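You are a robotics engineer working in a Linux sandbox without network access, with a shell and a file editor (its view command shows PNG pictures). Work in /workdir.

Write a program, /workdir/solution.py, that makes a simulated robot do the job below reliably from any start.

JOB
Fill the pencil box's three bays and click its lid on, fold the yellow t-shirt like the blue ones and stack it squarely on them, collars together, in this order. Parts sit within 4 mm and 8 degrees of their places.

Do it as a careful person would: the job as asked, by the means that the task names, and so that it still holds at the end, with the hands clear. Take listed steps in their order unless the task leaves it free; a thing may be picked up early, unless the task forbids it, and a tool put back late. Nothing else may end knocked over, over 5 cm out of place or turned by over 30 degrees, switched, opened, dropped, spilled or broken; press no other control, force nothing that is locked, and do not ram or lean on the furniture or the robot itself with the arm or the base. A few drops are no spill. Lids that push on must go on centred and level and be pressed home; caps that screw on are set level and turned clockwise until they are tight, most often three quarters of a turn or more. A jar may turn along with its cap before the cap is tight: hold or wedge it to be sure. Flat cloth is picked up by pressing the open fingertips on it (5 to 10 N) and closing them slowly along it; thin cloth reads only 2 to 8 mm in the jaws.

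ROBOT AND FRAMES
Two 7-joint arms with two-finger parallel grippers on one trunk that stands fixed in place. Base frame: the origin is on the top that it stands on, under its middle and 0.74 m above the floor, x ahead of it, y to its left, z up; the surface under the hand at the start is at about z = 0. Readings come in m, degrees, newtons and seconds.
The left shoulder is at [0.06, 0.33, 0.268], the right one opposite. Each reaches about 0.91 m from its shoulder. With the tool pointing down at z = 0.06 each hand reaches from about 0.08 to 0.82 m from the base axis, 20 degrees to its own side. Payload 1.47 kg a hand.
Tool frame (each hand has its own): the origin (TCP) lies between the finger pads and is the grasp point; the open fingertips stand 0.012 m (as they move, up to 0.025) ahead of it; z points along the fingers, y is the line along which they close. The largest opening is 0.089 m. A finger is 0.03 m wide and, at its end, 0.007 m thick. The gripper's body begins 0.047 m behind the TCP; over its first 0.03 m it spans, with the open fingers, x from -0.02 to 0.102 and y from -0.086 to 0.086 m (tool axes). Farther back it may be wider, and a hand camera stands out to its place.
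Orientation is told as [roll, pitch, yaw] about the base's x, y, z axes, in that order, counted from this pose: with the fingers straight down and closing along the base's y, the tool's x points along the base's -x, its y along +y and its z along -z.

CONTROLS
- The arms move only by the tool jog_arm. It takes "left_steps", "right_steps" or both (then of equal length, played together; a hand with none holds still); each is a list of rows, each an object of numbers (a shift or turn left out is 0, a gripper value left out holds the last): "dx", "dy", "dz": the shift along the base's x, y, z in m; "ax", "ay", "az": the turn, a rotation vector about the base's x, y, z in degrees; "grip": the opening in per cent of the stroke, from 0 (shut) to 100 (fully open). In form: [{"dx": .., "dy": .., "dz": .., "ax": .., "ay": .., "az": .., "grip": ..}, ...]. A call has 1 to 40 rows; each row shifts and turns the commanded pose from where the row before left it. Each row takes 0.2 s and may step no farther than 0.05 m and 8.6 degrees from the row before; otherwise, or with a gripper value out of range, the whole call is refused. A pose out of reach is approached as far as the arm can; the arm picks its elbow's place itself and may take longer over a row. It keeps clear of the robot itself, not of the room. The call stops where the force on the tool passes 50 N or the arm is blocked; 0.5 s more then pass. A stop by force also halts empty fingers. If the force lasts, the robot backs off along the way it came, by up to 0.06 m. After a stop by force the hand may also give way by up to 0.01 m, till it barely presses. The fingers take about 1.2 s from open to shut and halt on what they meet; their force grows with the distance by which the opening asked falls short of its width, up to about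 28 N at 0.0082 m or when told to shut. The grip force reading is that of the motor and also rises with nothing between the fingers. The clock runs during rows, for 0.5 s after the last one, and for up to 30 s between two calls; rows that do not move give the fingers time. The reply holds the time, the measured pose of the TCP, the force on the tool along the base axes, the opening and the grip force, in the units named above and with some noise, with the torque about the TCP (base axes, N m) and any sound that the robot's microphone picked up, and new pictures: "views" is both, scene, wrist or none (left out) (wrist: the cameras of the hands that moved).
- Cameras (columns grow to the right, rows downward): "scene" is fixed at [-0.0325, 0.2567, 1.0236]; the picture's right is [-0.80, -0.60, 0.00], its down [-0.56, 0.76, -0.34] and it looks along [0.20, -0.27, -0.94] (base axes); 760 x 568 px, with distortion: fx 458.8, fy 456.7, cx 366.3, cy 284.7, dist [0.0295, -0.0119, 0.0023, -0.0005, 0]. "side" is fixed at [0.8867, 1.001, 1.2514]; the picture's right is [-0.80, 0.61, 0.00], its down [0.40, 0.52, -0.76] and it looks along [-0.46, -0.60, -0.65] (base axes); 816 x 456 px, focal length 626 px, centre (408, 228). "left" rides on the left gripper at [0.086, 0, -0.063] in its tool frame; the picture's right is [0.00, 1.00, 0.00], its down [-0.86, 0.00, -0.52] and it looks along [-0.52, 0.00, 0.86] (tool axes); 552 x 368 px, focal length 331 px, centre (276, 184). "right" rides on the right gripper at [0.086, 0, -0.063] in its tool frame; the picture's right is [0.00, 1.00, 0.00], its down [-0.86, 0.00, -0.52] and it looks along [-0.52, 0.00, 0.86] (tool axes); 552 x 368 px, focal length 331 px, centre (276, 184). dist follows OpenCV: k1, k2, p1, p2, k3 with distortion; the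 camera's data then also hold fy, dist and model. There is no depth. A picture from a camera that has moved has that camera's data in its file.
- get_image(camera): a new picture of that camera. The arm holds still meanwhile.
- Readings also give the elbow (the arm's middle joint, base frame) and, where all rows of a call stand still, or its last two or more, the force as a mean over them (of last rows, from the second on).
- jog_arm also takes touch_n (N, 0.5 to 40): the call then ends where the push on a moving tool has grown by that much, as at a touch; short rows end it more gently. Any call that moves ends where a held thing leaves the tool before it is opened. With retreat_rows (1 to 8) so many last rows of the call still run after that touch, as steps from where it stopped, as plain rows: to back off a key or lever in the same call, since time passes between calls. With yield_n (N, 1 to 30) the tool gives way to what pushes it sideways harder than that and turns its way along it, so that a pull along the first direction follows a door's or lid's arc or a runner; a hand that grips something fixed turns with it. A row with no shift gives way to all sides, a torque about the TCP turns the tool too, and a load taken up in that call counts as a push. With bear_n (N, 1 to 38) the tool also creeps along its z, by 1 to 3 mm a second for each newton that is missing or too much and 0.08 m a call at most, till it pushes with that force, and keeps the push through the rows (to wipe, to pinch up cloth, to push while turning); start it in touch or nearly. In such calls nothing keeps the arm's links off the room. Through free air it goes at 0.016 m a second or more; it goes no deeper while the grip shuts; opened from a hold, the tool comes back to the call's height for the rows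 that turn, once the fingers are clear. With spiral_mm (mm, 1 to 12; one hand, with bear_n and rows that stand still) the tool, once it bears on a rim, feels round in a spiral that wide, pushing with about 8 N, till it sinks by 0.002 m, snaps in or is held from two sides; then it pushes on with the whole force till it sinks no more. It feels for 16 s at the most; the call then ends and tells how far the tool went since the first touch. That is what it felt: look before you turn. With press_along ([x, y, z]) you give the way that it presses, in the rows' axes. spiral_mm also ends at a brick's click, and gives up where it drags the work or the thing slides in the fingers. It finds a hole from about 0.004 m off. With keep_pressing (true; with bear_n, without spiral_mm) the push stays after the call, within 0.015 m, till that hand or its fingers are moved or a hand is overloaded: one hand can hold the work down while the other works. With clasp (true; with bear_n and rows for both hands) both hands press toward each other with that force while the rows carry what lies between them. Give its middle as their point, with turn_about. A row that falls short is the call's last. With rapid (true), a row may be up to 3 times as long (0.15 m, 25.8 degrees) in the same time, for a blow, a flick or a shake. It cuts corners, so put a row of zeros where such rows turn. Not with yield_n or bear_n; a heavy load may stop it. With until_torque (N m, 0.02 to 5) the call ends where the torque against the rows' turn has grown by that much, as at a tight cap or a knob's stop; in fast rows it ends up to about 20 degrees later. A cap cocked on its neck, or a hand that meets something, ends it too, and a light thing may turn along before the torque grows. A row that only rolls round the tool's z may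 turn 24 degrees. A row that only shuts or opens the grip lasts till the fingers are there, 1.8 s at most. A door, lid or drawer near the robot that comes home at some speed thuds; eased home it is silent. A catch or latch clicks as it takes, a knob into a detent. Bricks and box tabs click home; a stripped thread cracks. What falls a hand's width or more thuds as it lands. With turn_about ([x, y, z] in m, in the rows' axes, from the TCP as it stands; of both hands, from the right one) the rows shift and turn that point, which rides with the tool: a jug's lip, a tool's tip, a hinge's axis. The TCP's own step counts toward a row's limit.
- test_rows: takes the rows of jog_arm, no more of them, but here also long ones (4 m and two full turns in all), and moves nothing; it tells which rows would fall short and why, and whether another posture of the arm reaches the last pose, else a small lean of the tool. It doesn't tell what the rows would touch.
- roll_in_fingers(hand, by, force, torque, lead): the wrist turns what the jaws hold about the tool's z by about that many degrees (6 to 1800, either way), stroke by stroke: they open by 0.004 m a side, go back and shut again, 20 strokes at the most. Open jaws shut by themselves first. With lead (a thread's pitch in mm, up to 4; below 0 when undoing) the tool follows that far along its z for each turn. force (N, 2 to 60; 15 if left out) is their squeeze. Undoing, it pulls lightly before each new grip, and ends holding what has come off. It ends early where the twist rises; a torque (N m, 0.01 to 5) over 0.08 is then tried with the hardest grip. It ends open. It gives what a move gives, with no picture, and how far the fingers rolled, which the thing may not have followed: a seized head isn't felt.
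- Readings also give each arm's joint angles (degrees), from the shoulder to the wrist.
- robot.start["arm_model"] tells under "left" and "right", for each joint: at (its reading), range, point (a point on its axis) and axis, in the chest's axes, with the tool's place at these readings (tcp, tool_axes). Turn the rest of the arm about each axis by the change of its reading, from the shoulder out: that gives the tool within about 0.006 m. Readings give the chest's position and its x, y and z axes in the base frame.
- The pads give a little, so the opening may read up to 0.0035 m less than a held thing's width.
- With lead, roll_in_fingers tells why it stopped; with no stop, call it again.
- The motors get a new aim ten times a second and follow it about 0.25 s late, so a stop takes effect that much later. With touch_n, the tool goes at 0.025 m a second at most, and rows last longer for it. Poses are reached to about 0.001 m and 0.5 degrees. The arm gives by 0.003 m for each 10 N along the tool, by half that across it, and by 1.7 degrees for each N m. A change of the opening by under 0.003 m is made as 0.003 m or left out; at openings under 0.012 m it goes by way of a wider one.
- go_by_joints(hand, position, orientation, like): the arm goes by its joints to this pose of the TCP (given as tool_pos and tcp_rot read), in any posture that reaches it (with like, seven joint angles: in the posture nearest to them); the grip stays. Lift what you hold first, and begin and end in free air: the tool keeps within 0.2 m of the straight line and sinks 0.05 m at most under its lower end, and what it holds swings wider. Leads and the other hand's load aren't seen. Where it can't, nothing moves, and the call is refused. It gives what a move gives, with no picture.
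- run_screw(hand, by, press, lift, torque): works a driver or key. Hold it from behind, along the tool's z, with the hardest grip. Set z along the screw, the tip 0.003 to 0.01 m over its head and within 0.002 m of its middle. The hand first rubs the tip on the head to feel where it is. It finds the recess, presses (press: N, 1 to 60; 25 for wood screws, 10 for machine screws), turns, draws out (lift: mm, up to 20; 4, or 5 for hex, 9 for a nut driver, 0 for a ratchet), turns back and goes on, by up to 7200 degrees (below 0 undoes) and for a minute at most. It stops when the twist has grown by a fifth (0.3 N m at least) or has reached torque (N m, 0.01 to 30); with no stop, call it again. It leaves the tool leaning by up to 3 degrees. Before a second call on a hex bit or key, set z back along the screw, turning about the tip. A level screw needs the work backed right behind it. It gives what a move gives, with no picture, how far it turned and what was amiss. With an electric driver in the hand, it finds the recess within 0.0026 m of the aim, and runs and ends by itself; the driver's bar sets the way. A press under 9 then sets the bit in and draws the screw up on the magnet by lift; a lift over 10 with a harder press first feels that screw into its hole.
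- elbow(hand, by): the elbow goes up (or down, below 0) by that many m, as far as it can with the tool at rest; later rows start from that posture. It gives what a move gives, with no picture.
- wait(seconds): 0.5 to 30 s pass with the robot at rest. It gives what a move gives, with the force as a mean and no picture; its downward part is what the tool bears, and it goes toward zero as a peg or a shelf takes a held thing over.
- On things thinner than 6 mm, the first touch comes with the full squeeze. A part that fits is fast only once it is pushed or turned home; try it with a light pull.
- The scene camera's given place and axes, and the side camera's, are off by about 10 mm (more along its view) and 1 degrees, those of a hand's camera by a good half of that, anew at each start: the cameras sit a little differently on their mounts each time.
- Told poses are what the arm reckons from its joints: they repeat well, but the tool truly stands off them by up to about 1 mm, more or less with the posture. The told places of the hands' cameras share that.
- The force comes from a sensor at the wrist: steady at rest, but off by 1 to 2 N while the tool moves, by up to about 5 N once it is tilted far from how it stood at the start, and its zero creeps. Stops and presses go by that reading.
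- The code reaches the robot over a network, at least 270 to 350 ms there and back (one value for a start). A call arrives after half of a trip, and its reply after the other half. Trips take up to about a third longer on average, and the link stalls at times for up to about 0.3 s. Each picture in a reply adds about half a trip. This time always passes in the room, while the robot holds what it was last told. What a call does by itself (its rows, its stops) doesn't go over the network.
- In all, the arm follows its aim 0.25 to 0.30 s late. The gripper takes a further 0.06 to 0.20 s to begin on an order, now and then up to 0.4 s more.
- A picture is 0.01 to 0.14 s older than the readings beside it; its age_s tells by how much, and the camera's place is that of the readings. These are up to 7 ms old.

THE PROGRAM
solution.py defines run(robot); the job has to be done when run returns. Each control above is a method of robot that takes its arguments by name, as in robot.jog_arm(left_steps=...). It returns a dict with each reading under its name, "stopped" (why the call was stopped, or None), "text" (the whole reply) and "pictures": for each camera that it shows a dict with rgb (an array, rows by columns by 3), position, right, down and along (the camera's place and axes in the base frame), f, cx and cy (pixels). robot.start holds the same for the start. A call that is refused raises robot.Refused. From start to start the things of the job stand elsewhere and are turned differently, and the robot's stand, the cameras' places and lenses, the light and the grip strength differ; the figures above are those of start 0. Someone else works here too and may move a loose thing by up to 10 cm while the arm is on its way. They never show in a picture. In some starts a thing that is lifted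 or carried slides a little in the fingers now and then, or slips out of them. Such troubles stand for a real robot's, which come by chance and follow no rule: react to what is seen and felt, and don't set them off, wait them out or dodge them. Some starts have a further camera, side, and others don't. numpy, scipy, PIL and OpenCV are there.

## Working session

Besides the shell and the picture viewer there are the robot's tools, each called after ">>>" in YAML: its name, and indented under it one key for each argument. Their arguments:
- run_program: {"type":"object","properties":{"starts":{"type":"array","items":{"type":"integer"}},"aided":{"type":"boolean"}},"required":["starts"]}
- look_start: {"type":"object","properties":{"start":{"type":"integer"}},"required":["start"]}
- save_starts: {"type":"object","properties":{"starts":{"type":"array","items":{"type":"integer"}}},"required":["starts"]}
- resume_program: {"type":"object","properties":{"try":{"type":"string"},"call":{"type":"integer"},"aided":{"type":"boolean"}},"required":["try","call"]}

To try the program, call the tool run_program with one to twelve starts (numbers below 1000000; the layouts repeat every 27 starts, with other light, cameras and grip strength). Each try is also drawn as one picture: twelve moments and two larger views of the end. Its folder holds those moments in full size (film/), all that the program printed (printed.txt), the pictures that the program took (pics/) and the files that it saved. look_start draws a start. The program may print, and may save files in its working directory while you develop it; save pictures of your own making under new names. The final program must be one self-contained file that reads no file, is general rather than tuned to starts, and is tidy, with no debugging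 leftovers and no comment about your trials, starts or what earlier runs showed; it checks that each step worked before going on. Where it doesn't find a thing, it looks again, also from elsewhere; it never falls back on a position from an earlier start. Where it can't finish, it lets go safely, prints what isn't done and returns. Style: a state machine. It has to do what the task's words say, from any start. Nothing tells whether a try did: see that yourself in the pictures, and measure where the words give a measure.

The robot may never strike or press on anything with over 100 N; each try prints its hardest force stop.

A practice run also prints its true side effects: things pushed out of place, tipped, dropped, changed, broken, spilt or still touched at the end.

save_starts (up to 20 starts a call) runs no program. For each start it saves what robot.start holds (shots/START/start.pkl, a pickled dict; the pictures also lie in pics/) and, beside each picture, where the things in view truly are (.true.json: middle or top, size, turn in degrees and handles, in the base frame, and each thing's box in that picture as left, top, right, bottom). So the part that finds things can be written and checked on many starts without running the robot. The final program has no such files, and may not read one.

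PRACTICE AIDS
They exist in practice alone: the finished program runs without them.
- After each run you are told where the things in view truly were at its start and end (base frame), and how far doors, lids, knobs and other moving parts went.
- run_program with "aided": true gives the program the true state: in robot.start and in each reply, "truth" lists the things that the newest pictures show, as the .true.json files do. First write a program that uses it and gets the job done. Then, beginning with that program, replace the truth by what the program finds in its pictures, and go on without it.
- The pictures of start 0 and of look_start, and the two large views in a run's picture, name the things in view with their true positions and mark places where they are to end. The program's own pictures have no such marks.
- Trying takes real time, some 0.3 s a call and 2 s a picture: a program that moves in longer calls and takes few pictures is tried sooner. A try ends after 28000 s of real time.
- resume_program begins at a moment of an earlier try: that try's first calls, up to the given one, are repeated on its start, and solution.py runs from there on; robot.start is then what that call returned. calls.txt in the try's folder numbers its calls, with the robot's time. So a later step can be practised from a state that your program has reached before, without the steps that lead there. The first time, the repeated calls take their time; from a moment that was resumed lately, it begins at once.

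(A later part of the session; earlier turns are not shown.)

```bash
cd /workdir && cat src/00_head.py src/05_things.py src/10_view.py src/22_look.py src/25_stroke.py
```

```text
"""Fill and close the pencil box, then fold the yellow t-shirt and stack it on the blue ones."""
from copy import copy
from functools import cached_property
from itertools import product

import cv2
import numpy as np
from scipy import ndimage, optimize
from scipy.spatial.transform import Rotation

HANDS = ("left", "right")
UP = np.array([0.0, 0.0, 1.0])


class Setback(Exception):
    """A step did not work out; the state machine decides what follows."""


class Refusal(Setback):
    """A move cannot be made, and nothing moved."""


# ---------------------------------------------------------------- geometry

def unit(v):
    v = np.asarray(v, float)
    return v / max(np.linalg.norm(v), 1e-12)


def heading(angle):
    return np.array([np.cos(angle), np.sin(angle)])


def angle_of(v):
    return float(np.arctan2(v[1], v[0]))


def wrap(angle, period=2 * np.pi):
    return (angle + period / 2) % period - period / 2


def turn2(angle):
    c, s = np.cos(angle), np.sin(angle)
    return np.array([[c, -s], [s, c]])


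def turn3(vector):
    return Rotation.from_rotvec(vector).as_matrix()


def at_height(xy, z):
    xy = np.asarray(xy, float)[..., :2]
    return np.concatenate([xy, np.broadcast_to(z, xy.shape[:-1])[..., None]], -1)


def tool_axes(camera_side, lean=(0.0, 0.0)):
    """Fingers down, the camera toward the angle camera_side, the fingertips tipped toward lean (radians)."""
    down = turn3(np.multiply.outer(camera_side, UP)) @ np.diag([1.0, -1.0, -1.0])
    return turn3(np.cross(at_height(lean, 0.0), UP)) @ down


def twist(start, end):
    """The rotation vector from one set of axes to another."""
    return Rotation.from_matrix(end @ np.swapaxes(start, -1, -2)).as_rotvec()


def steps_between(start, end, step, turn_step):
    shift = np.linalg.norm(end[0] - start[0], axis=-1).max()
    turn = np.linalg.norm(twist(start[1], end[1]), axis=-1).max()
    return int(max(1, np.ceil(shift / step), np.ceil(turn / turn_step)))


def between(start, end, count):
    """Evenly spaced poses after start, up to and including end."""
    turn = twist(start[1], end[1])
    return [(start[0] + (end[0] - start[0]) * f, turn3(turn * f) @ start[1]) for f in np.arange(1, count + 1) / count]


def segment_distance(points, a, b):
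    a, b = np.asarray(a, float), np.asarray(b, float)
    f = np.clip((points - a) @ (b - a) / max((b - a) @ (b - a), 1e-12), 0, 1)
    return np.linalg.norm(points - a - f[..., None] * (b - a), axis=-1)


class Place:
    """A position and a heading on the table."""

    def __init__(self, xy, angle):
        self.xy = np.array(xy[:2], float)
        self.angle = float(angle)

    def out(self, local):
        return self.xy + np.asarray(local, float) @ turn2(self.angle).T

    def into(self, points):
        return (np.asarray(points, float)[..., :2] - self.xy) @ turn2(self.angle)

    def __repr__(self):
        return "(%.4f, %.4f, %.1f deg)" % (*self.xy, np.degrees(wrap(self.angle)))



# ---------------------------------------------------------------- the things of the job

class Item:
    """A rigid thing: its size, the stretch along it that has its colour, the middles of its plain ends, and how it is held."""

    def __init__(self, name, colour, size, band, ends, grip_height):
        self.name, self.colour, self.band, self.ends, self.grip_height = name, colour, band, ends, grip_height
        self.length, self.width, self.height = size
        self.span, self.turn, self.most_lean = self.width, 0.0, np.radians(27)

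    def awkward_grips(self):
        """The same item as it may be held in a tight corner: low, with a steep lean, and also by its ends."""
        for span, turn in ((self.width, 0.0), (self.length, np.pi / 2)):
            if span < 0.08:
                twin = copy(self)
                twin.span, twin.turn, twin.most_lean, twin.grip_height = span, turn, np.radians(51), 0.003
                yield twin

    def footprint(self, place):
        return place.out(np.array([(-1, -1), (1, -1), (1, 1), (-1, 1)]) * [self.length / 2, self.width / 2])


ITEMS = [Item("eraser", "green", (0.042, 0.019, 0.016), (-0.012, 0.012), [-0.0165, 0.0165], 0.009),
         Item("glue stick", "glue", (0.075, 0.019, 0.019), (-0.0375, 0.0155), [0.027], 0.0062),
         Item("highlighter", "pink", (0.122, 0.019, 0.016), (-0.061, 0.0255), [0.044], 0.0098)]
LID = Item("lid", "teal", (0.141, 0.058, 0.026), (-0.0705, 0.0705), [], 0.011)
BOARD_SIZE, BOARD_HEIGHT = 0.17, 0.006

# The pencil box in its own frame: the height of its rims, and each bay as (least x, least y, greatest x, greatest y).
RIM_HEIGHT, FLOOR_HEIGHT = 0.014, 0.003
BOX_HALF = np.array([0.0675, 0.0262])
BAYS = {"highlighter": (-0.0628, 0.0016, 0.0628, 0.0224), "eraser": (0.0184, -0.0224, 0.0628, -0.0016),
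        "glue stick": (-0.0628, -0.0224, 0.0143, -0.0016)}


# ---------------------------------------------------------------- pictures

# The hand camera in the tool frame: its place, and its right, down and along axes as columns.
CAMERA_PLACE = np.array([0.087, 0.0, -0.0634])
CAMERA_AXES = np.array([[0.0, -0.855, -0.5187], [1.0, 0.0, 0.0], [0.0, -0.5187, 0.855]])

# Colours after white balance: least hue, greatest hue, least saturation.
COLOURS = {"pink": (300, 350, 0.25), "wood": (17, 35.5, 0.18), "shirt": (35.5, 52, 0.36), "glue": (42, 64, 0.42),
           "green": (110, 166, 0.25), "teal": (166, 206, 0.24), "blue": (210, 234, 0.42)}


def picture_margin(pixels):
    """How far pixels of a hand camera lie inside the picture and away from the open fingers."""
    across, row = np.abs(pixels[..., 0] - 276), pixels[..., 1]
    fingers = np.maximum(np.maximum(105 - across, 235 - row), across - 175 - (row - 235))
    return np.minimum(np.minimum(276 - across, 184 - np.abs(row - 184)), fingers)


class View:
    """A picture and the camera that took it. mounting corrects the camera's told turn and place."""

    def __init__(self, picture, mounting=np.zeros(6)):
        self.picture, self.rgb = picture, picture["rgb"]
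        told = np.array([picture["right"], picture["down"], picture["along"]], float).T
        self.axes = told @ turn3(mounting[:3])
        self.position = np.array(picture["position"]) + told @ mounting[3:]
        self.focal = np.array([picture["f"], picture.get("fy", picture["f"])])
        self.centre = np.array([picture["cx"], picture["cy"]]) - 0.5
        self.lens = np.array(picture.get("dist", np.zeros(5)), float)

    @cached_property
    def balanced(self):
        """The picture scaled so that the table is white."""
        colours = self.rgb[::4, ::4].reshape(-1, 3) + 1.0
        colours = colours[(colours.min(1) > 0.72 * colours.max(1)) & (colours.max(1) < 250)]
        colours = np.vstack([colours, [128, 128, 128]])
        white = np.median(colours[colours.sum(1) >= np.median(colours.sum(1))], 0)
        return (cv2.GaussianBlur(self.rgb.astype(np.float32), (0, 0), 0.7) / white).astype(np.float32)

    @cached_property
    def gray(self):
        return self.balanced.mean(2)

    def mask(self, colour):
        hue, saturation, value = cv2.split(cv2.cvtColor(self.balanced, cv2.COLOR_RGB2HSV))
        low, high, least = COLOURS[colour]
        return ((hue > low) & (hue < high) & (saturation > least) & (saturation * value > 0.075)).astype(np.float32)

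    def project(self, points):
        local = (np.asarray(points, float) - self.position) @ self.axes
        x, y = np.moveaxis(local[..., :2] / np.maximum(local[..., 2:], 1e-3), -1, 0)
        k1, k2, p1, p2, k3 = self.lens
        r2 = np.minimum(x * x + y * y, 1.5)
        gain = 1 + r2 * (k1 + r2 * (k2 + r2 * k3)) + np.clip(2 * (p1 * y + p2 * x), -0.1, 0.1)
        return np.stack([x * gain + p2 * r2, y * gain + p1 * r2], -1) * self.focal + self.centre

    def rays(self, pixels):
        flat = ((np.asarray(pixels, float) - self.centre) / self.focal).reshape(-1, 1, 2)
        flat = cv2.undistortPoints(flat, np.eye(3), self.lens).reshape(np.shape(pixels))
        return at_height(flat, 1.0) @ self.axes.T

    def on_plane(self, pixels, z=0.0):
        rays = self.rays(pixels)
        return (self.position + rays * (z - self.position[2]) / np.minimum(rays[..., 2:], -1e-3))[..., :2]

    def sample(self, image, points):
        """The image's values at a 2-D array of points in the room; zero outside the picture."""
        pixels = np.clip(self.project(points), -9, 9999).astype(np.float32)
        return cv2.remap(image, pixels[..., 0], pixels[..., 1], cv2.INTER_LINEAR)

    def blobs(self, colour, z, near=None, within=0.0, step=0.002, gap=0.006):
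        """Patches of a colour, as table points, biggest first; pieces closer than gap count as one."""
        points = grid_points(Place((0, 0), 0), 1.0, step) if near is None else grid_points(Place(near, 0), within, step)
        mask = self.sample(self.mask(colour), at_height(points, z)) > 0.5
        mask = cv2.morphologyEx(mask.astype(np.uint8), cv2.MORPH_OPEN, disc(0.0012 / step))
        count, labels = cv2.connectedComponents(cv2.dilate(mask, disc(gap / 2 / step)))
        labels *= mask
        sizes = np.bincount(labels.ravel(), minlength=count)[1:]
        return [points[labels == k + 1] for k in np.argsort(-sizes)[:6]]


def disc(radius):
    return cv2.getStructuringElement(cv2.MORPH_ELLIPSE, (2 * max(int(round(radius)), 1) + 1,) * 2)


def grid_points(place, half, step):
    """A grid of table points round a place: x runs along the columns and y along the rows."""
    x, y = (np.arange(-round(h / step), round(h / step) + 1) * step for h in np.broadcast_to(half, 2))
    return place.out(np.stack(np.meshgrid(x, y), -1))


def extents(points, angle, trim=0.5):
    """The middle and the size of the points' bounds along an angle; trim per cent at each side don't count."""
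    low, high = np.percentile(Place((0, 0), angle).into(points), [trim, 100 - trim], axis=0)
    return Place(turn2(angle) @ (low + high) / 2, angle), (high - low) / (1 - trim / 50)


def rectangle(points, trim=0.5):
    """The smallest rectangle round the points: its place, headed along its longer side, and its size."""
    few = points[::1 + len(points) // 4000]
    angles = np.radians(np.arange(0, 90, 3.0))
    for spread in (3, 0):
        best = min(angles, key=lambda a: extents(few, a, trim)[1].prod())
        angles = best + np.radians(np.linspace(-spread, spread, 25))
    size = extents(points, best, trim)[1]
    return extents(points, best + np.pi / 2 * (size[1] > size[0]), trim)


# ---------------------------------------------------------------- looking

def ring(middle, radius, z=0.0):
    return at_height(middle + heading(np.radians(np.arange(0, 360, 45))).T * radius, z)


def hidden_share(eyes, points, posts):
    """For each eye, the share of the points that the mast or an arm's column hides."""
    steps = np.linspace(0.02, 0.9, 24)[:, None, None, None]
    probes = points[None] + (eyes[:, None] - points[None]) * steps
    return np.any([(segment_distance(probes, a, b) < radius).any(0) for a, b, radius in posts], 0).mean(1)


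def plan_look(rig, hand, points, distance, slant=(0.0, 0.0), side=None):
    """A pose from which the hand's camera sees the points, near the wished distance, slant and camera side."""
    middle = (points.min(0) + points.max(0)) / 2
    offsets = np.array([[0.0, 0.0]] + [heading(a) * size for size in (0.18, 0.4) for a in np.radians(np.arange(0, 360, 45))])
    ways = at_height(offsets + slant, 1.0)
    ways /= np.linalg.norm(ways, axis=1, keepdims=True)
    way_cost = 4 * (offsets ** 2).sum(1) + 10 * hidden_share(middle + ways * distance, points, rig.posts())
    way, scale, roll = (g.ravel() for g in np.meshgrid(np.arange(len(ways)), [1.0, 1.12, 0.9], np.radians(np.arange(0, 360, 30))))
    roll = roll + (side or 0.0)
    eyes = middle + ways[way] * distance * scale[:, None]
    axes = tool_axes(roll, -ways[way, :2]) @ turn3([0, np.radians(27), 0])
    local = np.einsum("nab,nka->nkb", axes @ CAMERA_AXES, points[None] - eyes[:, None])
    margin = picture_margin(local[..., :2] / local[..., 2:] * 331 + [276, 184])
    cost = way_cost[way] + 2 * np.abs(scale - 1) + np.maximum(12 - margin, 0).max(1) / 12
    if side is not None:
        cost += np.abs(wrap(roll - side))
    best = None
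    for batch in np.split(np.argsort(cost), [40, 140, 320]):
        plan = rig.plan(hand, (eyes[batch] - axes[batch] @ CAMERA_PLACE, axes[batch], cost[batch], roll[batch]))
        best = plan if plan and not (best and best.cost < plan.cost) else best
        if best and best.cost < cost[batch[-1]] + 1.0:
            break
    return best


def look(rig, points, distance, hands=HANDS, **wishes):
    """Take a picture of the points with the hand that sees them best."""
    points = np.asarray(points, float)
    plans = [plan for plan in (plan_look(rig, hand, points, distance, **wishes) for hand in hands) if plan]
    if not plans:
        raise Refusal("no hand can look there")
    plan = min(plans, key=lambda p: p.cost)
    position, axes = plan.poses[0]
    middle = (points.min(0) + points.max(0)) / 2
    sight = position + axes @ CAMERA_PLACE, middle, np.linalg.norm(points - middle, axis=1).max() + 0.03
    rig.stand_clear(other_hand(plan.hand), plan.postures, sight)
    rig.travel(plan)
    rig.jog({plan.hand: [grip_row(WIDE_OPEN)]})
    return rig.picture(plan.hand)


# ---------------------------------------------------------------- ways for a hand that works on cloth

TIP = 0.024  # how far nearly shut fingertips stand ahead of the TCP
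UPRIGHT = np.zeros(2)


def tip_pose(point, side, lean):
    """The pose that puts the lowest corner of the fingertips on a point."""
    axes = tool_axes(side, lean)
    corner = -0.013 * np.clip(axes[..., 2, 0] / 0.2, -1, 1)[..., None] * axes[..., 0]
    return point - axes[..., 2] * TIP - corner, axes


def tip_height(pose):
    position, axes = pose
    return position[2] + axes[2, 2] * (TIP + 0.001) - 0.014 * abs(axes[2, 0])


def shifted(offset):
    return lambda pose, tag: ((pose[0] + offset)[None], pose[1][None], np.zeros(1), tag[None])


def withdrawn(pose, tag):
    """A stage that draws the fingers out of the cloth, backward and up."""
    return shifted(UP * 0.045 - pose[1][:, 2] * 0.03)(pose, tag)


def carried(point, turn, wish, shoulder):
    """A stage that takes the fingertips to a point, turned and leaned since the pinch as wished or as reach demands.

    With no wish, both fingertips stay level. A tag is (camera side and tilt at the pinch, present lean)."""
    outward = angle_of(point - shoulder)
    spread = [heading(outward + a) * np.radians(size) for size, angles in
              ((0, [0]), (18, np.arange(6) * 1.047), (33, np.arange(8) * 0.785), (47, [0, 0.6, -0.6, 1.3, -1.3]),
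               (62, [0, 0.5, -0.5]), (78, [0, 0.35, -0.35])) for a in angles]

    def stage(pose, tag):
        side, tilt, lean = tag[0] + turn, tag[1], tag[2:]
        ridge, across = heading(side), heading(side + np.pi / 2)
        if wish is None:
            change = np.radians([0, 12, -12, 24, -24, 36, -36])
            leans, cost = np.outer(np.clip(tilt + change, -0.85, 0.85), ridge), np.abs(change)
        else:
            best = wish + ridge * tilt
            leans = np.array(spread + [lean, (best + lean) / 2] + [best + across * f for f in (0, -0.3, 0.3, -0.6, 0.6)])
            cost = ((leans - best) ** 2).sum(1) + 0.2 * ((leans - lean) ** 2).sum(1) + 2 * ((leans - best) @ ridge) ** 2
        near = np.linalg.norm(leans - lean, axis=1) < 1.0
        tags = np.hstack([np.tile(tag[:2], (near.sum(), 1)), leans[near]])
        return (*tip_pose(point, np.full(len(tags), side), leans[near]), cost[near], tags)
    return stage


class Stroke:
    """Take hold of cloth at a point, with the fingers' flats along the angle ridge, and carry it through waypoints.

    A waypoint is (point, height, turn since the pinch, wished lean since the pinch). slack is how far the fingers may
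    be turned from the ridge, and lean is wished at the pinch. The poses of a plan are: over the cloth, on it,
    just lifted, one for each waypoint, and withdrawn."""

    def __init__(self, point, ridge, waypoints, slack=0.25, lean=UPRIGHT, height=0.0, hover=0.07):
        self.point, self.ridge, self.waypoints = point, ridge, waypoints
        self.slack, self.lean, self.height, self.hover = slack, lean, height, hover

    def plan(self, rig, hand, count, others=None, **effort):
        """The hand rests at its last waypoint till count of them are over."""
        turns = np.linspace(-1, 1, 3 + 2 * int(self.slack / 0.45)) if self.slack else [0.0]
        turn, flip, tilt = (g.ravel() for g in np.meshgrid(turns, [0, np.pi], np.radians(np.arange(-48, 49, 12))))
        sides = self.ridge + turn * self.slack + flip
        leans = (heading(sides) * tilt).T
        cost = (0.3 + self.slack) * turn ** 2 + 3.0 * ((leans - self.lean) ** 2).sum(1)
        first = (*tip_pose(at_height(self.point, self.height + self.hover), sides, leans), cost,
                 np.column_stack([sides, tilt, leans]))
        stages = [shifted(-UP * self.hover), shifted(UP * 0.012)]
        stages += [carried(at_height(point, height), turn, wish, rig.arms[hand].shoulder)
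                   for point, height, turn, wish in self.waypoints]
        stages += [shifted(0 * UP)] * (count - len(self.waypoints))
        return rig.plan(hand, first, stages + [withdrawn], others, **effort)


def plan_strokes(rig, strokes, hands=HANDS):
    """Plans for one stroke, or for two that are made together; the cheapest way to share them out is taken."""
    count = max(len(stroke.waypoints) for stroke in strokes)
    for effort in ({"width": 6}, {"width": 24, "wild": 10}):
        alone = {(k, hand): stroke.plan(rig, hand, count, **effort) for k, stroke in enumerate(strokes) for hand in hands}
        options = []
        for (k, hand), lead in alone.items():
            if lead and len(strokes) == 1:
                options.append([lead])
            elif lead and alone[1 - k, other_hand(hand)]:
                options.append([lead, strokes[1 - k].plan(rig, other_hand(hand), count, lead.postures, **effort)][::1 - 2 * k])
        options = [plans for plans in options if all(plans)]
        if options:
            return min(options, key=lambda plans: sum(plan.cost for plan in plans))
    raise Refusal("the hands cannot reach the shirt as it lies")
```

```bash
cd /workdir && cat src/50_shape.py src/55_folds.py src/60_laundry.py
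```

```text
# ---------------------------------------------------------------- seeing the shirts

# Half of the yellow shirt lying flat: x runs from the middle of the hem to the collar, y to the side.
HEM, ARMPIT, CUFF_LOW, CUFF, SHOULDER, COLLAR, NAPE = HALF_SHIRT = np.array(
    [(0, 0.157), (0.255, 0.157), (0.243, 0.198), (0.322, 0.254), (0.392, 0.135), (0.437, 0.052), (0.424, 0)])
SHIRT = np.vstack([HALF_SHIRT * [1, -1], HALF_SHIRT[-2::-1]])
PILE_SIZE, PILE_HEIGHT = np.array([0.229, 0.189]), 0.048


class Shape:
    """The outline of the yellow shirt on a level plane, as one picture shows it."""
    STEP = 0.0015

    def __init__(self, view, near, z=0.004):
        grid = grid_points(Place(near, 0), 0.42, self.STEP)
        mask = (view.sample(view.mask("shirt"), at_height(grid, z)) > 0.5).astype(np.uint8)
        mask = cv2.morphologyEx(cv2.morphologyEx(mask, cv2.MORPH_OPEN, disc(2)), cv2.MORPH_CLOSE, disc(3))
        outlines = cv2.findContours(mask, cv2.RETR_EXTERNAL, cv2.CHAIN_APPROX_NONE)[0]
        outline = max(outlines, key=cv2.contourArea, default=None)
        if outline is None or cv2.contourArea(outline) * self.STEP ** 2 < 0.012:
            raise Setback("the yellow shirt is not in view")
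        self.view, self.origin = view, grid[0, 0]
        self.mask = cv2.drawContours(0 * mask, [outline], 0, 1, -1)
        self.points = grid[self.mask > 0]
        self.edge = self.origin + outline[:, 0] * self.STEP
        self.middle, self.area = self.points.mean(0), len(self.points) * self.STEP ** 2

    def covers(self, points):
        cells = np.clip(np.round((points - self.origin) / self.STEP).astype(int), 0, len(self.mask) - 1)
        return self.mask[cells[..., 1], cells[..., 0]] > 0

    def tip(self, frame, direction, near=(0, 0), within=np.inf):
        """The farthest point of the outline along a direction, among those near a point; all in a frame."""
        edge = frame.into(self.edge)
        return edge[np.argmax(edge @ direction - 100 * np.maximum(np.linalg.norm(edge - near, axis=1) - within, 0))]

    def flank(self, frame, side, first, last):
        """How far the outline runs to one side of the frame's axis, between two distances along it."""
        x, y = frame.into(self.edge).T
        return np.median(y[(x > first) & (x < last) & (y * side > 0)])

    def collar(self, frame):
        return np.array([self.tip(frame, (1, 0.1 * side), COLLAR * (1, side), 0.05) for side in (1, -1)])

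    def aligned(self, frame, offset):
        """The frame that runs from the hem, this far to the side of a rough frame, to the middle of the collar."""
        x, y = frame.into(self.edge).T
        hem = frame.out((np.median(x[(x < 0.15) & (np.abs(y - offset) < 0.06)]), offset))
        return Place(hem, angle_of(frame.out(self.collar(frame).mean(0)) - hem))

    def body(self, frame):
        """The frame of the spread shirt, from its sides and hem, starting at a rough one."""
        left, right = (frame.out(self.tip(frame, (-1, side * 0.6))) for side in (1, -1))
        frame = Place((left + right) / 2, angle_of(left - right) - np.pi / 2)
        for _ in range(2):
            x, y = frame.into(self.edge).T
            sides = [(x > 0.04) & (x < 0.2) & (np.abs(side * y - HEM[1]) < 0.04) for side in (1, -1)]
            hem = (np.abs(x) < 0.06) & (np.abs(y) < 0.11)
            if min(part.sum() for part in (*sides, hem)) < 40:
                break
            slope, offset = np.mean([np.polyfit(x[side], y[side], 1) for side in sides], 0)
            frame = Place(frame.out((np.median(x[hem]), offset)), frame.angle + np.arctan(slope))
        return frame

    def corners(self, radius=0.022):
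        """The outline's sharp points, each as a place that is headed into the cloth."""
        rim = heading(np.radians(np.arange(0, 360, 4))).T
        inside = np.mean([self.covers(self.edge[:, None] + rim * radius * f) for f in (0.5, 0.75, 1)], 0)
        share = ndimage.gaussian_filter1d(inside.mean(1), 1, mode="wrap")
        sharp = (share == ndimage.minimum_filter1d(share, 21, mode="wrap")) & (share < 0.38)
        return [Place(point, angle_of(weights @ rim)) for point, weights in zip(self.edge[sharp], inside[sharp])]


def find_pile(view, near, within):
    """The pile of blue shirts, headed toward its collars: the end whose corners slope away. None if it doesn't show whole."""
    for points in view.blobs("blue", PILE_HEIGHT - 0.006, near, within, 0.0015, 0.02)[:1]:
        place, size = rectangle(points, 0.3)
        if np.abs(size - PILE_SIZE).max() < 0.025:
            x, y = place.into(points).T
            in_corner = (np.abs(x) > size[0] / 2 - 0.025) & (np.abs(y) > size[1] / 2 - 0.03)
            return Place(place.xy, place.angle + np.pi * (x[in_corner].sum() > 0))
    return None


# ---------------------------------------------------------------- the strokes that fold a shirt
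# The fingers open before the last waypoint of each, so that the cloth runs out of them and lies down flat.

def spreading(cuff, side, bed):
    """Lift a cuff's corner till the shirt hangs free, then lay the shirt down on the bed, hem first."""
    inward = bed.angle - side * np.pi / 2
    turn, start = wrap(inward - cuff.angle), cuff.out((0.019, 0))
    track = [(bed.out((x, side * y)), z, turn, UPRIGHT) for x, y, z in
             ((0.04, 0.217, 0.41), (0.075, 0.232, 0.32), (0.21, 0.232, 0.17), (0.345, 0.232, 0.014), (0.345, 0.24, 0.02))]
    return Stroke(start, cuff.angle + np.pi / 2, [((2 * start + track[0][0]) / 3, 0.28, turn / 2, UPRIGHT)] + track, 0.5, hover=0.12)


def hem_lift(frame, corners, fold, bed, way):
    """Hang the shirt up by its hem, so that its top falls flat, and lay it back on the bed."""
    half = np.linalg.norm(corners[0] - corners[1]) / 2
    strokes = []
    for x, y in corners:
        side = np.sign(y)
        up = [(frame.out((fold + dx, y)), z) for dx, z in way]
        down = [(bed.out((to, side * (half + out))), z) for to, out, z in
                ((0.21, 0, 0.26), (0.11, 0, 0.15), (0.045, 0, 0.06), (0.018, 0, 0.012), (0, 0.015, 0.014))]
        strokes.append(Stroke(frame.out((x, y)), frame.angle + side * 0.7, [(*point, 0.0, UPRIGHT) for point in up + down], 0.35))
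    return strokes


def arch(frame, start, end, rise, lean, last_height, trail):
    """Waypoints that swing a point of the cloth over a fold line; the fingers come to point back at the fold."""
    start, end = frame.out([start, end])
    half, back = np.linalg.norm(start - end) / 2, unit(start - end)
    return [(start + (end - start) * f, 0.012 + (last_height - 0.012) * f + half * rise * h, 0.0, back * lean * f)
            for f, h in ((0.2, 0.65), (0.5, 1.0), (0.8, 0.6), (1.0, 0.0))] + [(end - back * trail, last_height + 0.002, 0.0, back * lean)]


def side_fold(frame, point, trail):
    """Fold a point of the shirt's side over the crease, which runs a little inward toward the hem."""
    side = np.sign(point[1])
    crease = Place((0, side * 0.083), side * 0.07)
    end = crease.out(crease.into(point) * (1, -1))
    return Stroke(frame.out(point), frame.angle + side * 0.1, arch(frame, point, end, 0.75, 0.8, 0.014 + 0.022 * point[0], trail),
                  0.25 + point[0])


def half_fold(frame, point, line, high, drag=0.085):
    x, y = point
    way = arch(frame, (x + drag, y), (2 * line - x + drag, y), 0.8 if high else 0.65, 0.6, 0.024, 0.035)
    way[:1] = [(frame.out((at, y)), z, 0.0, UPRIGHT) for at, z in (((x - 0.02, 0.12), (x - 0.06, 0.22)) if high else ((x - 0.01, 0.16),))]
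    return Stroke(frame.out(point), frame.angle + np.pi / 2, way, lean=heading(frame.angle - np.pi / 2) * 0.35 * np.sign(y))


# ---------------------------------------------------------------- folding and stacking the yellow shirt

class Laundry:
    """Knows where the yellow shirt and the pile lie, and works on the shirt."""

    def __init__(self, rig, bench, heap):
        self.rig, self.bench, self.middle = rig, bench, heap
        self.pile = None
        mast = bench.into((0, 0))[0]
        self.roomy = 1 if mast < BENCH[1, 0] / 2 else -1
        away, back, angle = (0.585, 0.535, 188) if self.roomy > 0 else (-0.51, 0.55, -15)
        self.bed = Place(bench.out((mast + away, back)), bench.angle + np.radians(angle))
        column = rig.arms["right"].shoulder[:2]
        self.gate = Place(column * 0.46, angle_of(column) + np.pi / 2)
        self.frame = self.bed
        self.mark_heap()

    def mark_heap(self):
        self.rig.heaps["shirt"] = (at_height(self.middle, 0.0), at_height(self.middle, 0.03), 0.085)

    # looking

    def see(self, outline, distance, z=0.004):
        shape = Shape(look(self.rig, at_height(outline, z), distance), np.mean(outline, 0)[:2], z)
        self.middle = shape.middle
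        shirt(self.rig)
        return shape

    def see_spread(self):
        """Look at the spread shirt, and set its frame by the hem and the sides."""
        shape = self.see(self.frame.out(SHIRT * 1.04 - (0.01, 0)), 0.53)
        self.frame = shape.body(self.frame)
        return shape

    def look_at_pile(self, near):
        self.pile = find_pile(look(self.rig, ring(near, 0.17, PILE_HEIGHT), 0.36), near, 0.3)
        if self.pile:
            self.rig.heaps["pile"] = (*at_height(self.pile.out([(-0.06, 0), (0.06, 0)]), -0.1), 0.17)
        return self.pile

    # handling

    def together(self, plans, rows, **options):
        return self.rig.jog({plan.hand: rows for plan in plans}, **options)

    def reach(self, plans, opening, heights):
        """Bring the opened fingers down over the cloth, through these heights."""
        rig = self.rig
        rig.take_up(plans)
        self.together(plans, [grip_row(opening)])
        unhindered(rig.jog(rig.rows({plan.hand: [(plan.poses[1][0] + UP * z, plan.poses[1][1]) for z in heights] for plan in plans})))

    def carry(self, plans, first, last, step=0.048):
        reply = self.rig.jog(self.rig.rows({plan.hand: plan.poses[first:last] for plan in plans}, step), most=16)
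        unhindered(reply)

    def let_go(self, plans, opening):
        self.together(plans, [grip_row(opening)])
        self.withdraw(plans, 2)

    def withdraw(self, plans, count=1):
        for last in (count, 1, 1):
            if not self.rig.jog(self.rig.rows({plan.hand: plan.poses[-last:] for plan in plans}, 0.03))["stopped"]:
                return

    def rub(self, plans, force, first=3, last=-1):
        """Follow the plans' waypoints while bearing down."""
        rows = self.rig.rows({plan.hand: plan.poses[first:last] for plan in plans}, 0.03,
                             {plan.hand: plan.poses[1 if first == 3 else first - 1] for plan in plans})
        self.rig.jog({hand: [{}] + rows[hand] for hand in rows}, most=24, bear_n=force, press_along=[0, 0, -1])

    def pinch(self, plans, opening):
        self.reach(plans, opening, (0.016, 0.006, 0.002))
        self.together(plans, [{}, {}, grip_row(0.0)], bear_n=7, press_along=[0, 0, -1])
        if min(self.rig.width(plan.hand) for plan in plans) < 0.001:
            self.together(plans, [grip_row(opening)])
            self.carry(plans, 0, 1)
            raise Setback("a pinch took no cloth")

    def work(self, strokes):
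        plans = plan_strokes(self.rig, strokes)
        self.pinch(plans, 0.027)
        self.carry(plans, 2, -2)
        self.let_go(plans, 0.027)

    def slide(self, point, ridge, moves, height):
        """Press the open fingers on cloth and slide it through moves of (point, turn)."""
        plan, = plan_strokes(self.rig, [Stroke(point, ridge, [(to, height, turn, None) for to, turn in moves], 0.8, height=height)])
        self.reach([plan], WIDE_OPEN, (0.02, 0.003, -0.008))
        self.rub([plan], 4)
        self.withdraw([plan])

    # the steps

    def fetch(self):
        """Drag the heap to the middle of the bed, turned so that each hand has one of its ends."""
        shape = self.see(ring(self.middle, 0.14), 0.38, 0.03)
        via, goal, turn = ((0.282, 0.133), (0.26, 0), -0.87) if self.roomy > 0 else ((0.21, -0.02), (0.33, 0.09), 0.0)
        via, goal = self.bed.out([via, goal])
        plans = plan_strokes(self.rig, [Stroke(shape.middle, self.bench.angle + 0.35, [(via, 0.03, 0.0, UPRIGHT), (goal, 0.03, turn, UPRIGHT)],
                                               1.5, height=0.03, hover=0.11)])
        self.reach(plans, 0.06, (0.02, 0.0))
        self.together(plans, [grip_row(0.0)])
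        self.carry(plans, 3, -1, 0.03)
        self.let_go(plans, 0.06)
        self.middle = goal
        self.mark_heap()

    def spread(self):
        shape = self.see(ring(self.middle, 0.16), 0.38)
        ends = max(product(shape.corners(), repeat=2), key=lambda pair: np.linalg.norm(pair[0].xy - pair[1].xy))
        ends = sorted(ends, key=lambda end: self.bed.into(end.xy)[1])
        self.work([spreading(end, side, self.bed) for end, side in zip(ends, (-1, 1))])
        del self.rig.heaps["shirt"]
        self.frame = self.bed

    def hem_corner(self, shape, side):
        return shape.tip(self.frame, (-1, side)) + (0.014, -side * 0.015)

    def open_flap(self, shape, way):
        fold = min(shape.tip(self.frame, (1, 0), (0.3, 0), 0.07)[0], self.frame.into(self.bed.out((0.39, 0)))[0])
        self.work(hem_lift(self.frame, [self.hem_corner(shape, side) for side in (1, -1)], fold, self.bed, way))
        self.frame = self.bed

    def cuff_corner(self, shape, side):
        cuff = shape.tip(self.frame, (0.25, side), CUFF * (1, side), 0.13)
        cloth = self.frame.into(shape.points)
        return cuff + unit(cloth[np.linalg.norm(cloth - cuff, axis=1) < 0.03].mean(0) - cuff) * 0.019

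    def fold_side(self, shape, side, trail):
        points = self.hem_corner(shape, side), self.cuff_corner(shape, side)
        log('SIDE', points)
        self.work([side_fold(self.frame, point, t) for point, t in zip(points, (trail, 0.035))])

    def fold_half(self, drag):
        frame = self.frame
        shape = self.see(frame.out(list(product((-0.02, 0.45), (-0.12, 0.12)))), 0.45, 0.008)
        frame = shape.aligned(frame, sum(shape.flank(frame, side, 0.03, 0.15) for side in (1, -1)) / 2)
        length = shape.collar(frame)[:, 0].mean()
        points, line = [shape.tip(frame, (1, side * 1.4)) - (0.009, side * 0.012) for side in (1, -1)], length - 0.245
        log('HALF', drag, length, points, line, [[shape.flank(frame, side, a, a + 0.1).round(3) for a in (0, 0.1, 0.2, 0.3)] for side in (1, -1)])
        self.work([half_fold(frame, point, line, drag) for point in points])
        self.frame = Place(frame.out((line + 0.085 - 0.12, 0)), frame.angle + np.pi)

    def see_packet(self, z):
        """Look at the folded shirt. Its frame is now at its middle, headed toward the collar. Gives its size."""
        shape = self.see(ring(self.frame.xy, 0.165), 0.36, z + 0.012)
        angle = self.frame.angle + wrap(rectangle(shape.points)[0].angle - self.frame.angle, np.pi / 2)
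        self.frame, size = extents(shape.points, angle)
        log('PACKET', self.frame, size, shape.area / size.prod())
        return size

    def line_up(self):
        """Slide the folded shirt to where the way onto the pile begins."""
        self.length = self.see_packet(0.0)[0]
        lane, distance = (self.pile, 0.28) if self.roomy > 0 else (self.gate, 0.24)
        goal = Place(lane.out((distance, 0)), lane.angle)
        turn = wrap(goal.angle - self.frame.angle)
        log('LINE', goal.into(self.frame.xy), np.degrees(turn))
        if abs(turn) < 0.1 and np.linalg.norm(goal.xy - self.frame.xy) < 0.025:
            return True
        at = (-0.03, 0)
        self.slide(self.frame.out(at), self.frame.angle, [(goal.out(at), turn)], 0.01)
        self.frame = goal

    def stack(self, bite):
        length = self.length
        frame, pile = self.frame, self.pile
        turn, back = wrap(pile.angle - frame.angle), heading(pile.angle)
        held = bite - length / 2
        way = [(frame.out((held - 0.02, 0)), 0.055, 0.0, heading(frame.angle) * 0.3)]
        if self.roomy > 0:
            way += [(pile.out((x, 0)), z, turn, back * 0.5) for x, z in ((0.13, 0.1), (0.0, 0.1))]
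        else:
            bend = (self.gate.out((-0.1, 0)) + pile.out((0.17, 0))) / 2
            way += [(self.gate.out((0.02, 0)), 0.1, 0.0, heading(frame.angle) * 0.3), (bend, 0.12, turn / 2, heading(frame.angle) * 0.3)]
            way += [(pile.out((0.1, -0.015)), 0.12, turn, back * 0.4), (pile.out((0, 0)), 0.11, turn, back * 0.5)]
        way += [(pile.out((bite / 2 - length / 2 - dx, 0)), PILE_HEIGHT + dz, turn, back * 0.5) for dx, dz in ((0.0, 0.018), (0.025, 0.022))]
        plans = plan_strokes(self.rig, [Stroke(frame.out((held - 0.02, 0)), frame.angle + np.pi / 2, way, 0.0)])
        self.reach(plans, 0.05, (0.03, 0.015, 0.008))
        dx, dy = heading(frame.angle) * 0.02 / 3
        self.together(plans, [{}, {}] + [dict(grip_row(opening), dx=dx, dy=dy) for opening in (0.035, 0.02, 0.0)],
                      bear_n=7, press_along=[0, 0, -1])
        self.carry(plans, 3, -2, 0.035)
        self.let_go(plans, 0.04)
        self.frame = pile
```

```bash
cd /workdir && cat exp/dev.py exp/cb.py exp/c5.py exp/p1.py b.sh tools/stage.py tools/onpile.py tools/lg.sh tools/mock2.py tools/mock.py
```

```text
import time, pickle, os, sys, builtins
_T0=time.time()
_LOG=sys.stdout if 'START' in os.environ else open('log.txt','w',buffering=1)
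def log(*a): builtins.print(*a,file=_LOG)
START=int(os.environ['START']) if 'START' in os.environ else int(os.getcwd().split('start')[-1].split('_')[0])
if 'View' not in globals():
    class View:
        def __init__(s,p): s.p=p
_call=Rig.call
_n=[0]
def _logged(self,control,**a):
    t=time.time(); _n[0]+=1
    try: r=_call(self,control,**a)
    except Setback as e:
        log('  #%d'%_n[0],e); raise
    hs=[h for h in HANDS if a.get('hand')==h or h+'_steps' in a]
    log('  #%d %s real %.1f (%.0f) t=%s'%(_n[0],control,time.time()-t,time.time()-_T0,r.get('time_s')),(r.get('stopped') or '')[:90],*[(h[0],r[h+'_tool_pos'],r[h+'_wrist_force'],r[h+'_gripper_width']) for h in hs if h+'_tool_pos' in r],*[(k,r[k]) for k in r if 'sound' in k or 'heard' in k or 'short' in k],'CLICK'*('click' in r['text']),'THUD'*('thud' in r['text']))
    if 'START' not in os.environ:
        with open('calls.pkl','ab') as f: pickle.dump((control,a,{k:v for k,v in r.items() if k!='pictures'}),f)
    return r
Rig.call=_logged
def setup(robot):
    if 'arm_model' not in robot.start:
        log('no arm model'); robot.start['arm_model']=pickle.load(open('/workdir/shots/0/start.pkl','rb'))['arm_model']
    rig=Rig(robot)
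    sys.path.insert(0,'/workdir/tools'); import cam
    th=cam.truth(START%27)
    lid=th['pencil box lid']; a=np.radians(lid['yaw'])
    table=Place(Place(lid['centre'],a).out((0,-0.05)),a)
    u,v=heading(a),heading(a+np.pi/2)
    rig.walls=[(u,u@table.out((-0.37,0))),(-v,-v@table.out((0,0.54)))]
    return rig,table,th
def shirt(rig):
    for t in rig.now.get('truth',[]):
        if t['name']=='yellow t-shirt':
            log('    shirt',{k:t[k] for k in t if k not in('name','corners','box')}); return t

NAMES={'eraser':'school eraser','glue stick':'small glue stick','highlighter':'flat highlighter','lid':'pencil box lid'}
def tplace(rig,name):
    for t in rig.now.get('truth',[]):
        if t['name']==name: return Place(t['centre'],np.radians(t['yaw'])),t
    return None,None
def diff(a,b):
    return a and b and (b.into(a.xy)*1e3).round(1).tolist()+[round(float(np.degrees(wrap(a.angle-b.angle,np.pi))),1)]
def audit(rig,what,item,a,b,*more):
    if what=='over':
        if 'truth' not in rig.now: return
        rig.picture(a); T,t=tplace(rig,NAMES[item.name]); B=tplace(rig,'pencil box')[0] or getattr(audit,'box',None)
        log('AUDIT over',item.name,diff(T,B and bay_of(item,B)),t and (t['tilt'],t['foot_top_z'])); return
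    T,t=tplace(rig,NAMES[item.name] if item else 'pencil box')
    if not item and T: audit.box=T
    log('AUDIT',what,item and item.name,'new',diff(a,T),'old',diff(b,T),'new-old',diff(a,b),t and t['foot_top_z'],*[np.round(m,1).tolist() for m in more])
def guarded(f):
    def run(robot):
        try: f(robot)
        except Exception:
            import traceback; log(traceback.format_exc())
    return run
MOCK='START' in os.environ
_ps=plan_strokes
def plan_strokes(rig,strokes,hands=HANDS):
    plans=_ps(rig,strokes,hands)
    log('PLANS',[(p.hand[0],round(float(p.cost),1),int(np.degrees(wrap(angle_of(p.poses[1][1][:,1])+np.pi/2-k.ridge,np.pi))),[int(np.degrees(np.arccos(min(1,-a[2,2])))) for _,a in p.poses[2:-1]]) for p,k in zip(plans,strokes)]); return plans
def survey(robot):
    rig=Rig(robot); scene=View(robot.start['pictures']['scene'])
    board=find_board(scene); bench=find_bench([scene],Place(board.out((-0.2,-0.27)),board.angle))
    A=np.radians(135 if wrap(bench.angle)>0 else -135); u=bench.into((0,0))[0]
    bench=Place(-turn2(A)@[0.39+round((u-0.39)/0.05)*0.05,0.365 if A>0 else 0.265],A)
    u,v=heading(bench.angle),heading(bench.angle+np.pi/2)
    rig.walls=[(u,u@bench.out((-0.165,0))),(-v,-v@bench.out((0,0.81))),(-u,-u@bench.out((1.33,0)))]
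    for h in HANDS: rig.mountings[h]=fit_fingers([View(robot.start['pictures'][h])])[0]
    L=Laundry(rig,bench,scene.blobs('shirt',0.03,step=0.004)[0].mean(0))
    return rig,bench,L
def centred(L):
    shape=L.see_spread(); F=L.frame
    tips=[shape.tip(F,(1,0.1*s),COLLAR*(1,s),0.05) for s in (1,-1)]; log('COLLAR',tips,'area',shape.area,'cuffs',[shape.tip(F,(0.25,s),CUFF*(1,s),0.13) for s in (1,-1)])
    ok=min(t[0] for t in tips)>0.41
    if ok: L.frame=Place(F.xy,F.angle+angle_of(tips[0]+tips[1]))
    return shape,ok
def tr(f):
    try: return f()
    except Setback as e:
        log('SETBACK',e); return f()

_carry=Laundry.carry
def carry(self,plans,first,last,step=0.048):
    reply = self.rig.jog(self.rig.rows({plan.hand: plan.poses[first:last] for plan in plans}, step), most=16, views='both')
    unhindered(reply)
Laundry.carry=carry
np.set_printoptions(precision=3,suppress=True,legacy='1.25')
STEPWISE=[False]
def carry(self,plans,first,last,step=0.048):
    n=len(plans[0].poses); idx=list(range(n))[first:last]
    parts=[idx[:3]]+[[i] for i in idx[3:-3]]+[idx[-3:]] if STEPWISE[0] and len(idx)>6 else [idx]
    for part in parts:
        unhindered(self.rig.jog(self.rig.rows({plan.hand: [plan.poses[i] for i in part] for plan in plans}, step), most=16, views='both'))
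Laundry.carry=carry
np.set_printoptions(precision=3,suppress=True,legacy='1.25')
WAYS=[((-0.21,0.15),(-0.08,0.25),(-0.05,0.32)),((-0.2,0.14),(-0.06,0.22),(0.06,0.22),(-0.03,0.32)),((-0.2,0.14),(-0.05,0.24),(0.03,0.25),(-0.02,0.295)),
      ((-0.21,0.15),(-0.06,0.25),(0.0,0.27),(0.0,0.37),(-0.09,0.325)),((-0.29,0.15),(-0.13,0.3),(0.01,0.39),(-0.09,0.325))]
def flat(L):
    shape,ok=centred(L); F=L.frame; x,y=F.into(shape.edge).T
    sh=[x[np.abs(y-s*0.1)<0.005].max() for s in (1,-1)]; log('SHOULDERS',np.array(sh),L.bed.into(F.xy),np.degrees(wrap(F.angle-L.bed.angle)))
    return shape,ok and min(sh)>0.388
@guarded
def run(robot):
    rig,bench,L=survey(robot); k=ORDER.index(START) if START in ORDER else 0
    L.look_at_pile(bench.out((0.97,0.195)))
    tr(L.fetch); tr(L.spread)
    shape,ok=flat(L)
    for V in (k%4,4):
        log('FLAP',V); STEPWISE[0]=V<4
        try: L.open_flap(shape,WAYS[V])
        except Setback as e: log('SETBACK',e)
        STEPWISE[0]=False
        shape,ok=flat(L)
        if ok: break
    def again(): return L.see(L.frame.out(SHIRT*1.04-(0.01,0)),0.53)
    for side in (1,-1):
        if side<0:
            shape=again(); L.frame=shape.aligned(L.frame,shape.flank(L.frame,-1,0.02,0.1)+0.155)
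        trail=(0.0,0.018)[k//4%2 if k<8 else k%2]
        try: L.fold_side(shape,side,trail)
        except Setback as e: log('SETBACK',e); L.fold_side(again(),side,trail)
    try: L.fold_half(k not in (0,3,5,6,8,10))
    except Setback as e: log('SETBACK',e); L.fold_half(True)
    for n in range(3):
        if tr(L.line_up): break
    tr(lambda:L.stack((0.024,0.037)[k//3%2]))
    L.see_packet(PILE_HEIGHT); log('ONPILE',L.pile.into(L.frame.xy),np.degrees(wrap(L.frame.angle-L.pile.angle)))
ORDER=[1,2,4,7,5,6,0,3,8,12,13,26]
@guarded
def run(robot):
    rig=Rig(robot); scene=View(robot.start['pictures']['scene'])
    board=find_board(scene); bench=find_bench([scene],Place(board.out((-0.2,-0.27)),board.angle))
    u,v=heading(bench.angle),heading(bench.angle+np.pi/2)
    rig.walls=[(u,u@bench.out((-0.165,0))),(-v,-v@bench.out((0,0.8))),(-u,-u@bench.out((1.33,0)))]
    c=scene.blobs('shirt',0.03,step=0.004)[0].mean(0); rig.heaps['shirt']=(at_height(c,0),at_height(c,0.03),0.09)
    for h in HANDS: rig.mountings[h]=fit_fingers([View(robot.start['pictures'][h])])[0]
    desk=Desk(rig,bench,board); log(desk.note(scene))
    view=look(rig,ring(board.out((0,-.05)),0.2),0.45)
    desk.board=find_board(view,board.xy) or board; log(board,desk.board,desk.note(view))
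    if not desk.box: desk.search('box')
    for h in HANDS: desk.calibrate(h); log('MOUNT',h,(rig.mountings[h]*1e3).round(1),desk.hands)
    for item in ITEMS+[LID]:
        if item is LID: log('MISPLACED',[i.name for i in desk.misplaced()])
        for attempt in range(3):
            try:
                if item.name not in desk.places: desk.search(item.name)
                hand=desk.put_on_box(item)
                if hand:
                    log('TOP',item.name,hand,desk.press(hand,0.029,30) if item is LID else desk.feel_top(hand,item.height+0.016)); break
                log('ASIDE',item.name)
            except Setback as e:
                log('SETBACK',e)
                for h in HANDS:
                    if 0.005<rig.width(h) and rig.now[h+'_grasp_force']>8:
                        desk.feel_down(h,tip_height(rig.pose(h)),3,0.004); rig.grip(h,rig.width(h)+0.008)
                    if tip_height(rig.pose(h))<0.08: rig.shift(h,UP*(0.085-tip_height(rig.pose(h))))
    look(rig,box_outline(desk.box),0.2,slant=heading(desk.box.angle-np.pi/2)*0.8)
#!/bin/bash
cd /workdir; cat src/[0-8]*.py exp/dev.py "$@" > solution.py
"""stage.py out size cols run 'TAG:index:half:z,...' starts : the picture taken just before the log line TAG"""
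import sys,re; sys.path.insert(0,'/workdir/tools')
from shots import *
out,size,cols,run,tags=sys.argv[1],int(sys.argv[2]),int(sys.argv[3]),sys.argv[4],sys.argv[5].split(',')
ims=[]
for s in sys.argv[6:]:
    d=f'/workdir/runs/{run}_start{s}'; S=shots(d); C=calls(d); hand=[a['camera'] in('left','right') for c,a,r in C if c=='get_image']
    marks=[];n=-1;g=0
    for l in open(d+'/log.txt'):
        if 'get_image real' in l: n+=hand[g]; g+=1
        elif re.match('[A-Z]+',l): marks.append((l.split()[0],n))
    a=np.radians(135 if truth(int(s)%27)['pencil box lid']['yaw']>0 else -135)
    for t in tags:
        tag,i,half,z=t.split(':')
        try: f,p,T=S[[n for m,n in marks if m==tag][int(i)]]; y=T['yellow t-shirt']
        except (IndexError,KeyError): ims.append(np.zeros((size,size,3),np.uint8)); continue
        c=np.mean(y['corners'],0)[:2]*0.5+0.5*np.array(y['centre'][:2])
        im,px=plan_view(p,c,a,float(half),size,float(z))
        cv2.putText(im,'%s %s top %.3f'%(s,os.path.basename(f)[:5],y['top_z']),(2,12),0,.45,(0,0,255),1); ims.append(im)
tile(ims,cols,out)
import sys; sys.path.insert(0,'/workdir/tools')
from shots import *
np.set_printoptions(precision=0,suppress=True,linewidth=200)
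for s in sys.argv[2:]:
    C=calls(f'/workdir/runs/{sys.argv[1]}_start{s}'); P=[]
    for c,a,r in C:
        for t in r.get('truth') or []:
            if t['name']=='folded t-shirt' and t['centre'][2]>0.03: P.append(t)
            if t['name']=='yellow t-shirt': Y=t
    p=P[-1]; a=np.radians(p['yaw']+90); R=np.array([[np.cos(a),-np.sin(a)],[np.sin(a),np.cos(a)]]); f=lambda x:(((np.array(x)[...,:2]-p['centre'][:2])@R)*1000).round().astype(int).tolist()
    print(s,'pile0',f(P[0]['centre']),P[0]['yaw']-p['yaw'],'mid',f(Y['centre']),'neck',f(Y['neck']),'corners',sorted(f(Y['corners']),key=lambda c:(c[0]>0,c[1]>0)),'top',Y['top_z'])
#!/bin/bash
r=$1; shift
for s in "$@"; do echo == $s; grep -v '^  #.*real [0-9.]* ([0-9]*) t=[0-9.None]*  ' /workdir/runs/${r}_start$s/log.txt | grep -v "shirt {" | grep -v "${X:-PLANS}" | grep -v '^    \|^  File\|^$\|^PILE (\|^During\|^Traceback' | sed -e 's/array//g' -e 's/\([0-9]\.[0-9][0-9][0-9]\)[0-9]*/\1/g' | cut -c1-190; done
"""Dry run of the cloth chain with drawn shapes."""
import sys,os,time,numpy as np
os.environ['OMP_NUM_THREADS']='1'
sys.path.insert(0,'/workdir/tools')
from mock import Mock
import cv2
for i in sys.argv[1:]:
    os.environ['START']=i; print('=====',i); t0=time.time()
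    G={}; exec(open('/workdir/solution.py').read(),G); Place=G['Place']; L=G['Laundry']; st={'poly':None}
    class V:
        def __init__(s,poly): s.poly=poly
        def mask(s,c): return None
        def sample(s,im,grid):
            o=grid[0,0,:2]; d=grid[0,1,0]-o[0]; m=np.zeros(grid.shape[:2],np.uint8); cv2.fillPoly(m,[((s.poly-o)/d).astype(np.int32)],1); return m
    def see(self,outline,distance,z=0.004):
        G['look'](self.rig,G['at_height'](outline,z),distance)
        who=sys._getframe(1).f_code.co_name
        if who=='fetch': poly=G['ring'](np.array(self.rig.now['truth'][[t['name'] for t in self.rig.now['truth']].index('yellow t-shirt')]['centre'][:2]),0.1)[:,:2]
        elif who=='spread': poly=Place(self.middle,self.bench.angle+np.radians(-50 if self.roomy>0 else 0)).out([(-.16,-.03),(-.09,-.1),(.02,-.11),(.09,0),(.125,.055),(.06,.11),(-.06,.06)])
        elif who=='fold_half': poly=self.frame.out([(0,-.09),(.415,-.09),(.437,-.05),(.437,.05),(.415,.09),(0,.09)])
        elif who=='see_packet': poly=self.frame.out([(-.11,-.09),(.11,-.09),(.11,.09),(-.11,.09)])
        else:
            P=G['SHIRT'].copy()
            if not st['poly']: P[:,0]=np.minimum(P[:,0],0.3)+0.07; st['poly']=1
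            poly=self.frame.out(P)
        sh=G['Shape'](V(poly),poly.mean(0)); self.middle=sh.middle; return sh
    L.see=see
    def lap(self,near):
        G['look'](self.rig,G['ring'](near,0.17,0.048),0.36); self.pile=Place(near,self.bench.angle+np.pi/2+float(os.environ.get('PA',0)))
    L.look_at_pile=lap
    G['run'](Mock(int(i)%27,G)); print('cpu',time.time()-t0)
"""Kinematic stand-in for the robot: checks that a script plans and runs."""
import sys,os,runpy,numpy as np
sys.path.insert(0,'/workdir/tools')
from cam import start,truth
from scipy.spatial.transform import Rotation
class Mock:
    class Refused(Exception): pass
    def __init__(s,i,G):
        s.start=start(i); s.start['truth']=list(truth(i).values()); s.G=G
        s.arms={h:G['Arm'](s.start['arm_model'][h],np.array(s.start['chest position'])) for h in('left','right')}
        s.q={h:np.radians(s.start[h+'_joint angles']) for h in s.arms}; s.w={h:.0888 for h in s.arms}; s.t=0
    def reply(s,stopped=None):
        r=dict(stopped=stopped,text='',time_s=round(s.t,1),truth=s.start['truth'],pictures=s.start['pictures'])
        for h,a in s.arms.items():
            p,R=a.pose(s.q[h][None])
            r[h+'_tool_pos']=p[0].round(4).tolist(); r[h+'_tcp_rot']=Rotation.from_matrix(R[0]@np.diag([-1.,1,-1])).as_euler('xyz',degrees=True).tolist()
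            r[h+'_joint angles']=np.degrees(s.q[h]).round(1).tolist(); r[h+'_gripper_width']=s.w[h]; r[h+'_wrist_force']=[0,0,0]
        return r
    def jog_arm(s,left_steps=None,right_steps=None,touch_n=None,**k):
        for h,rows in(('left',left_steps),('right',right_steps)):
            if not rows: continue
            a=s.arms[h];p,R=a.pose(s.q[h][None]);p,R=p[0],R[0]
            for r in rows:
                p=p+[r.get(x,0) for x in('dx','dy','dz')];R=Rotation.from_rotvec([r.get(x,0) for x in('ax','ay','az')],degrees=True).as_matrix()@R
                if touch_n: p[2]=max(p[2],0.022)
                q,m=a.solve(s.q[h][None],(p,R),5);s.q[h]=q[0];s.t+=.2
                if m[0]>.003: print('FALLS SHORT',p)
                if 'grip' in r: s.w[h]=max(.004,r['grip']*.000888)
        s.t+=.9
        return s.reply()
    def go_by_joints(s,hand,position,orientation,like):
        s.t+=1+np.abs(np.radians(like)-s.q[hand]).max(); s.q[hand]=np.radians(like); return s.reply()
    def get_image(s,camera): s.t+=.6; return s.reply()
    def test_rows(s,**k): return s.reply()
    def wait(s,seconds): s.t+=seconds; return s.reply()
if __name__=='__main__':
  for i in sys.argv[1:]:
    os.environ['START']=i; print('=====',i)
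    G=runpy.run_path('/workdir/solution.py')
    try: G['run'](Mock(int(i)%27,G))
    except G['Setback'] as e: print('SETBACK',e)
```

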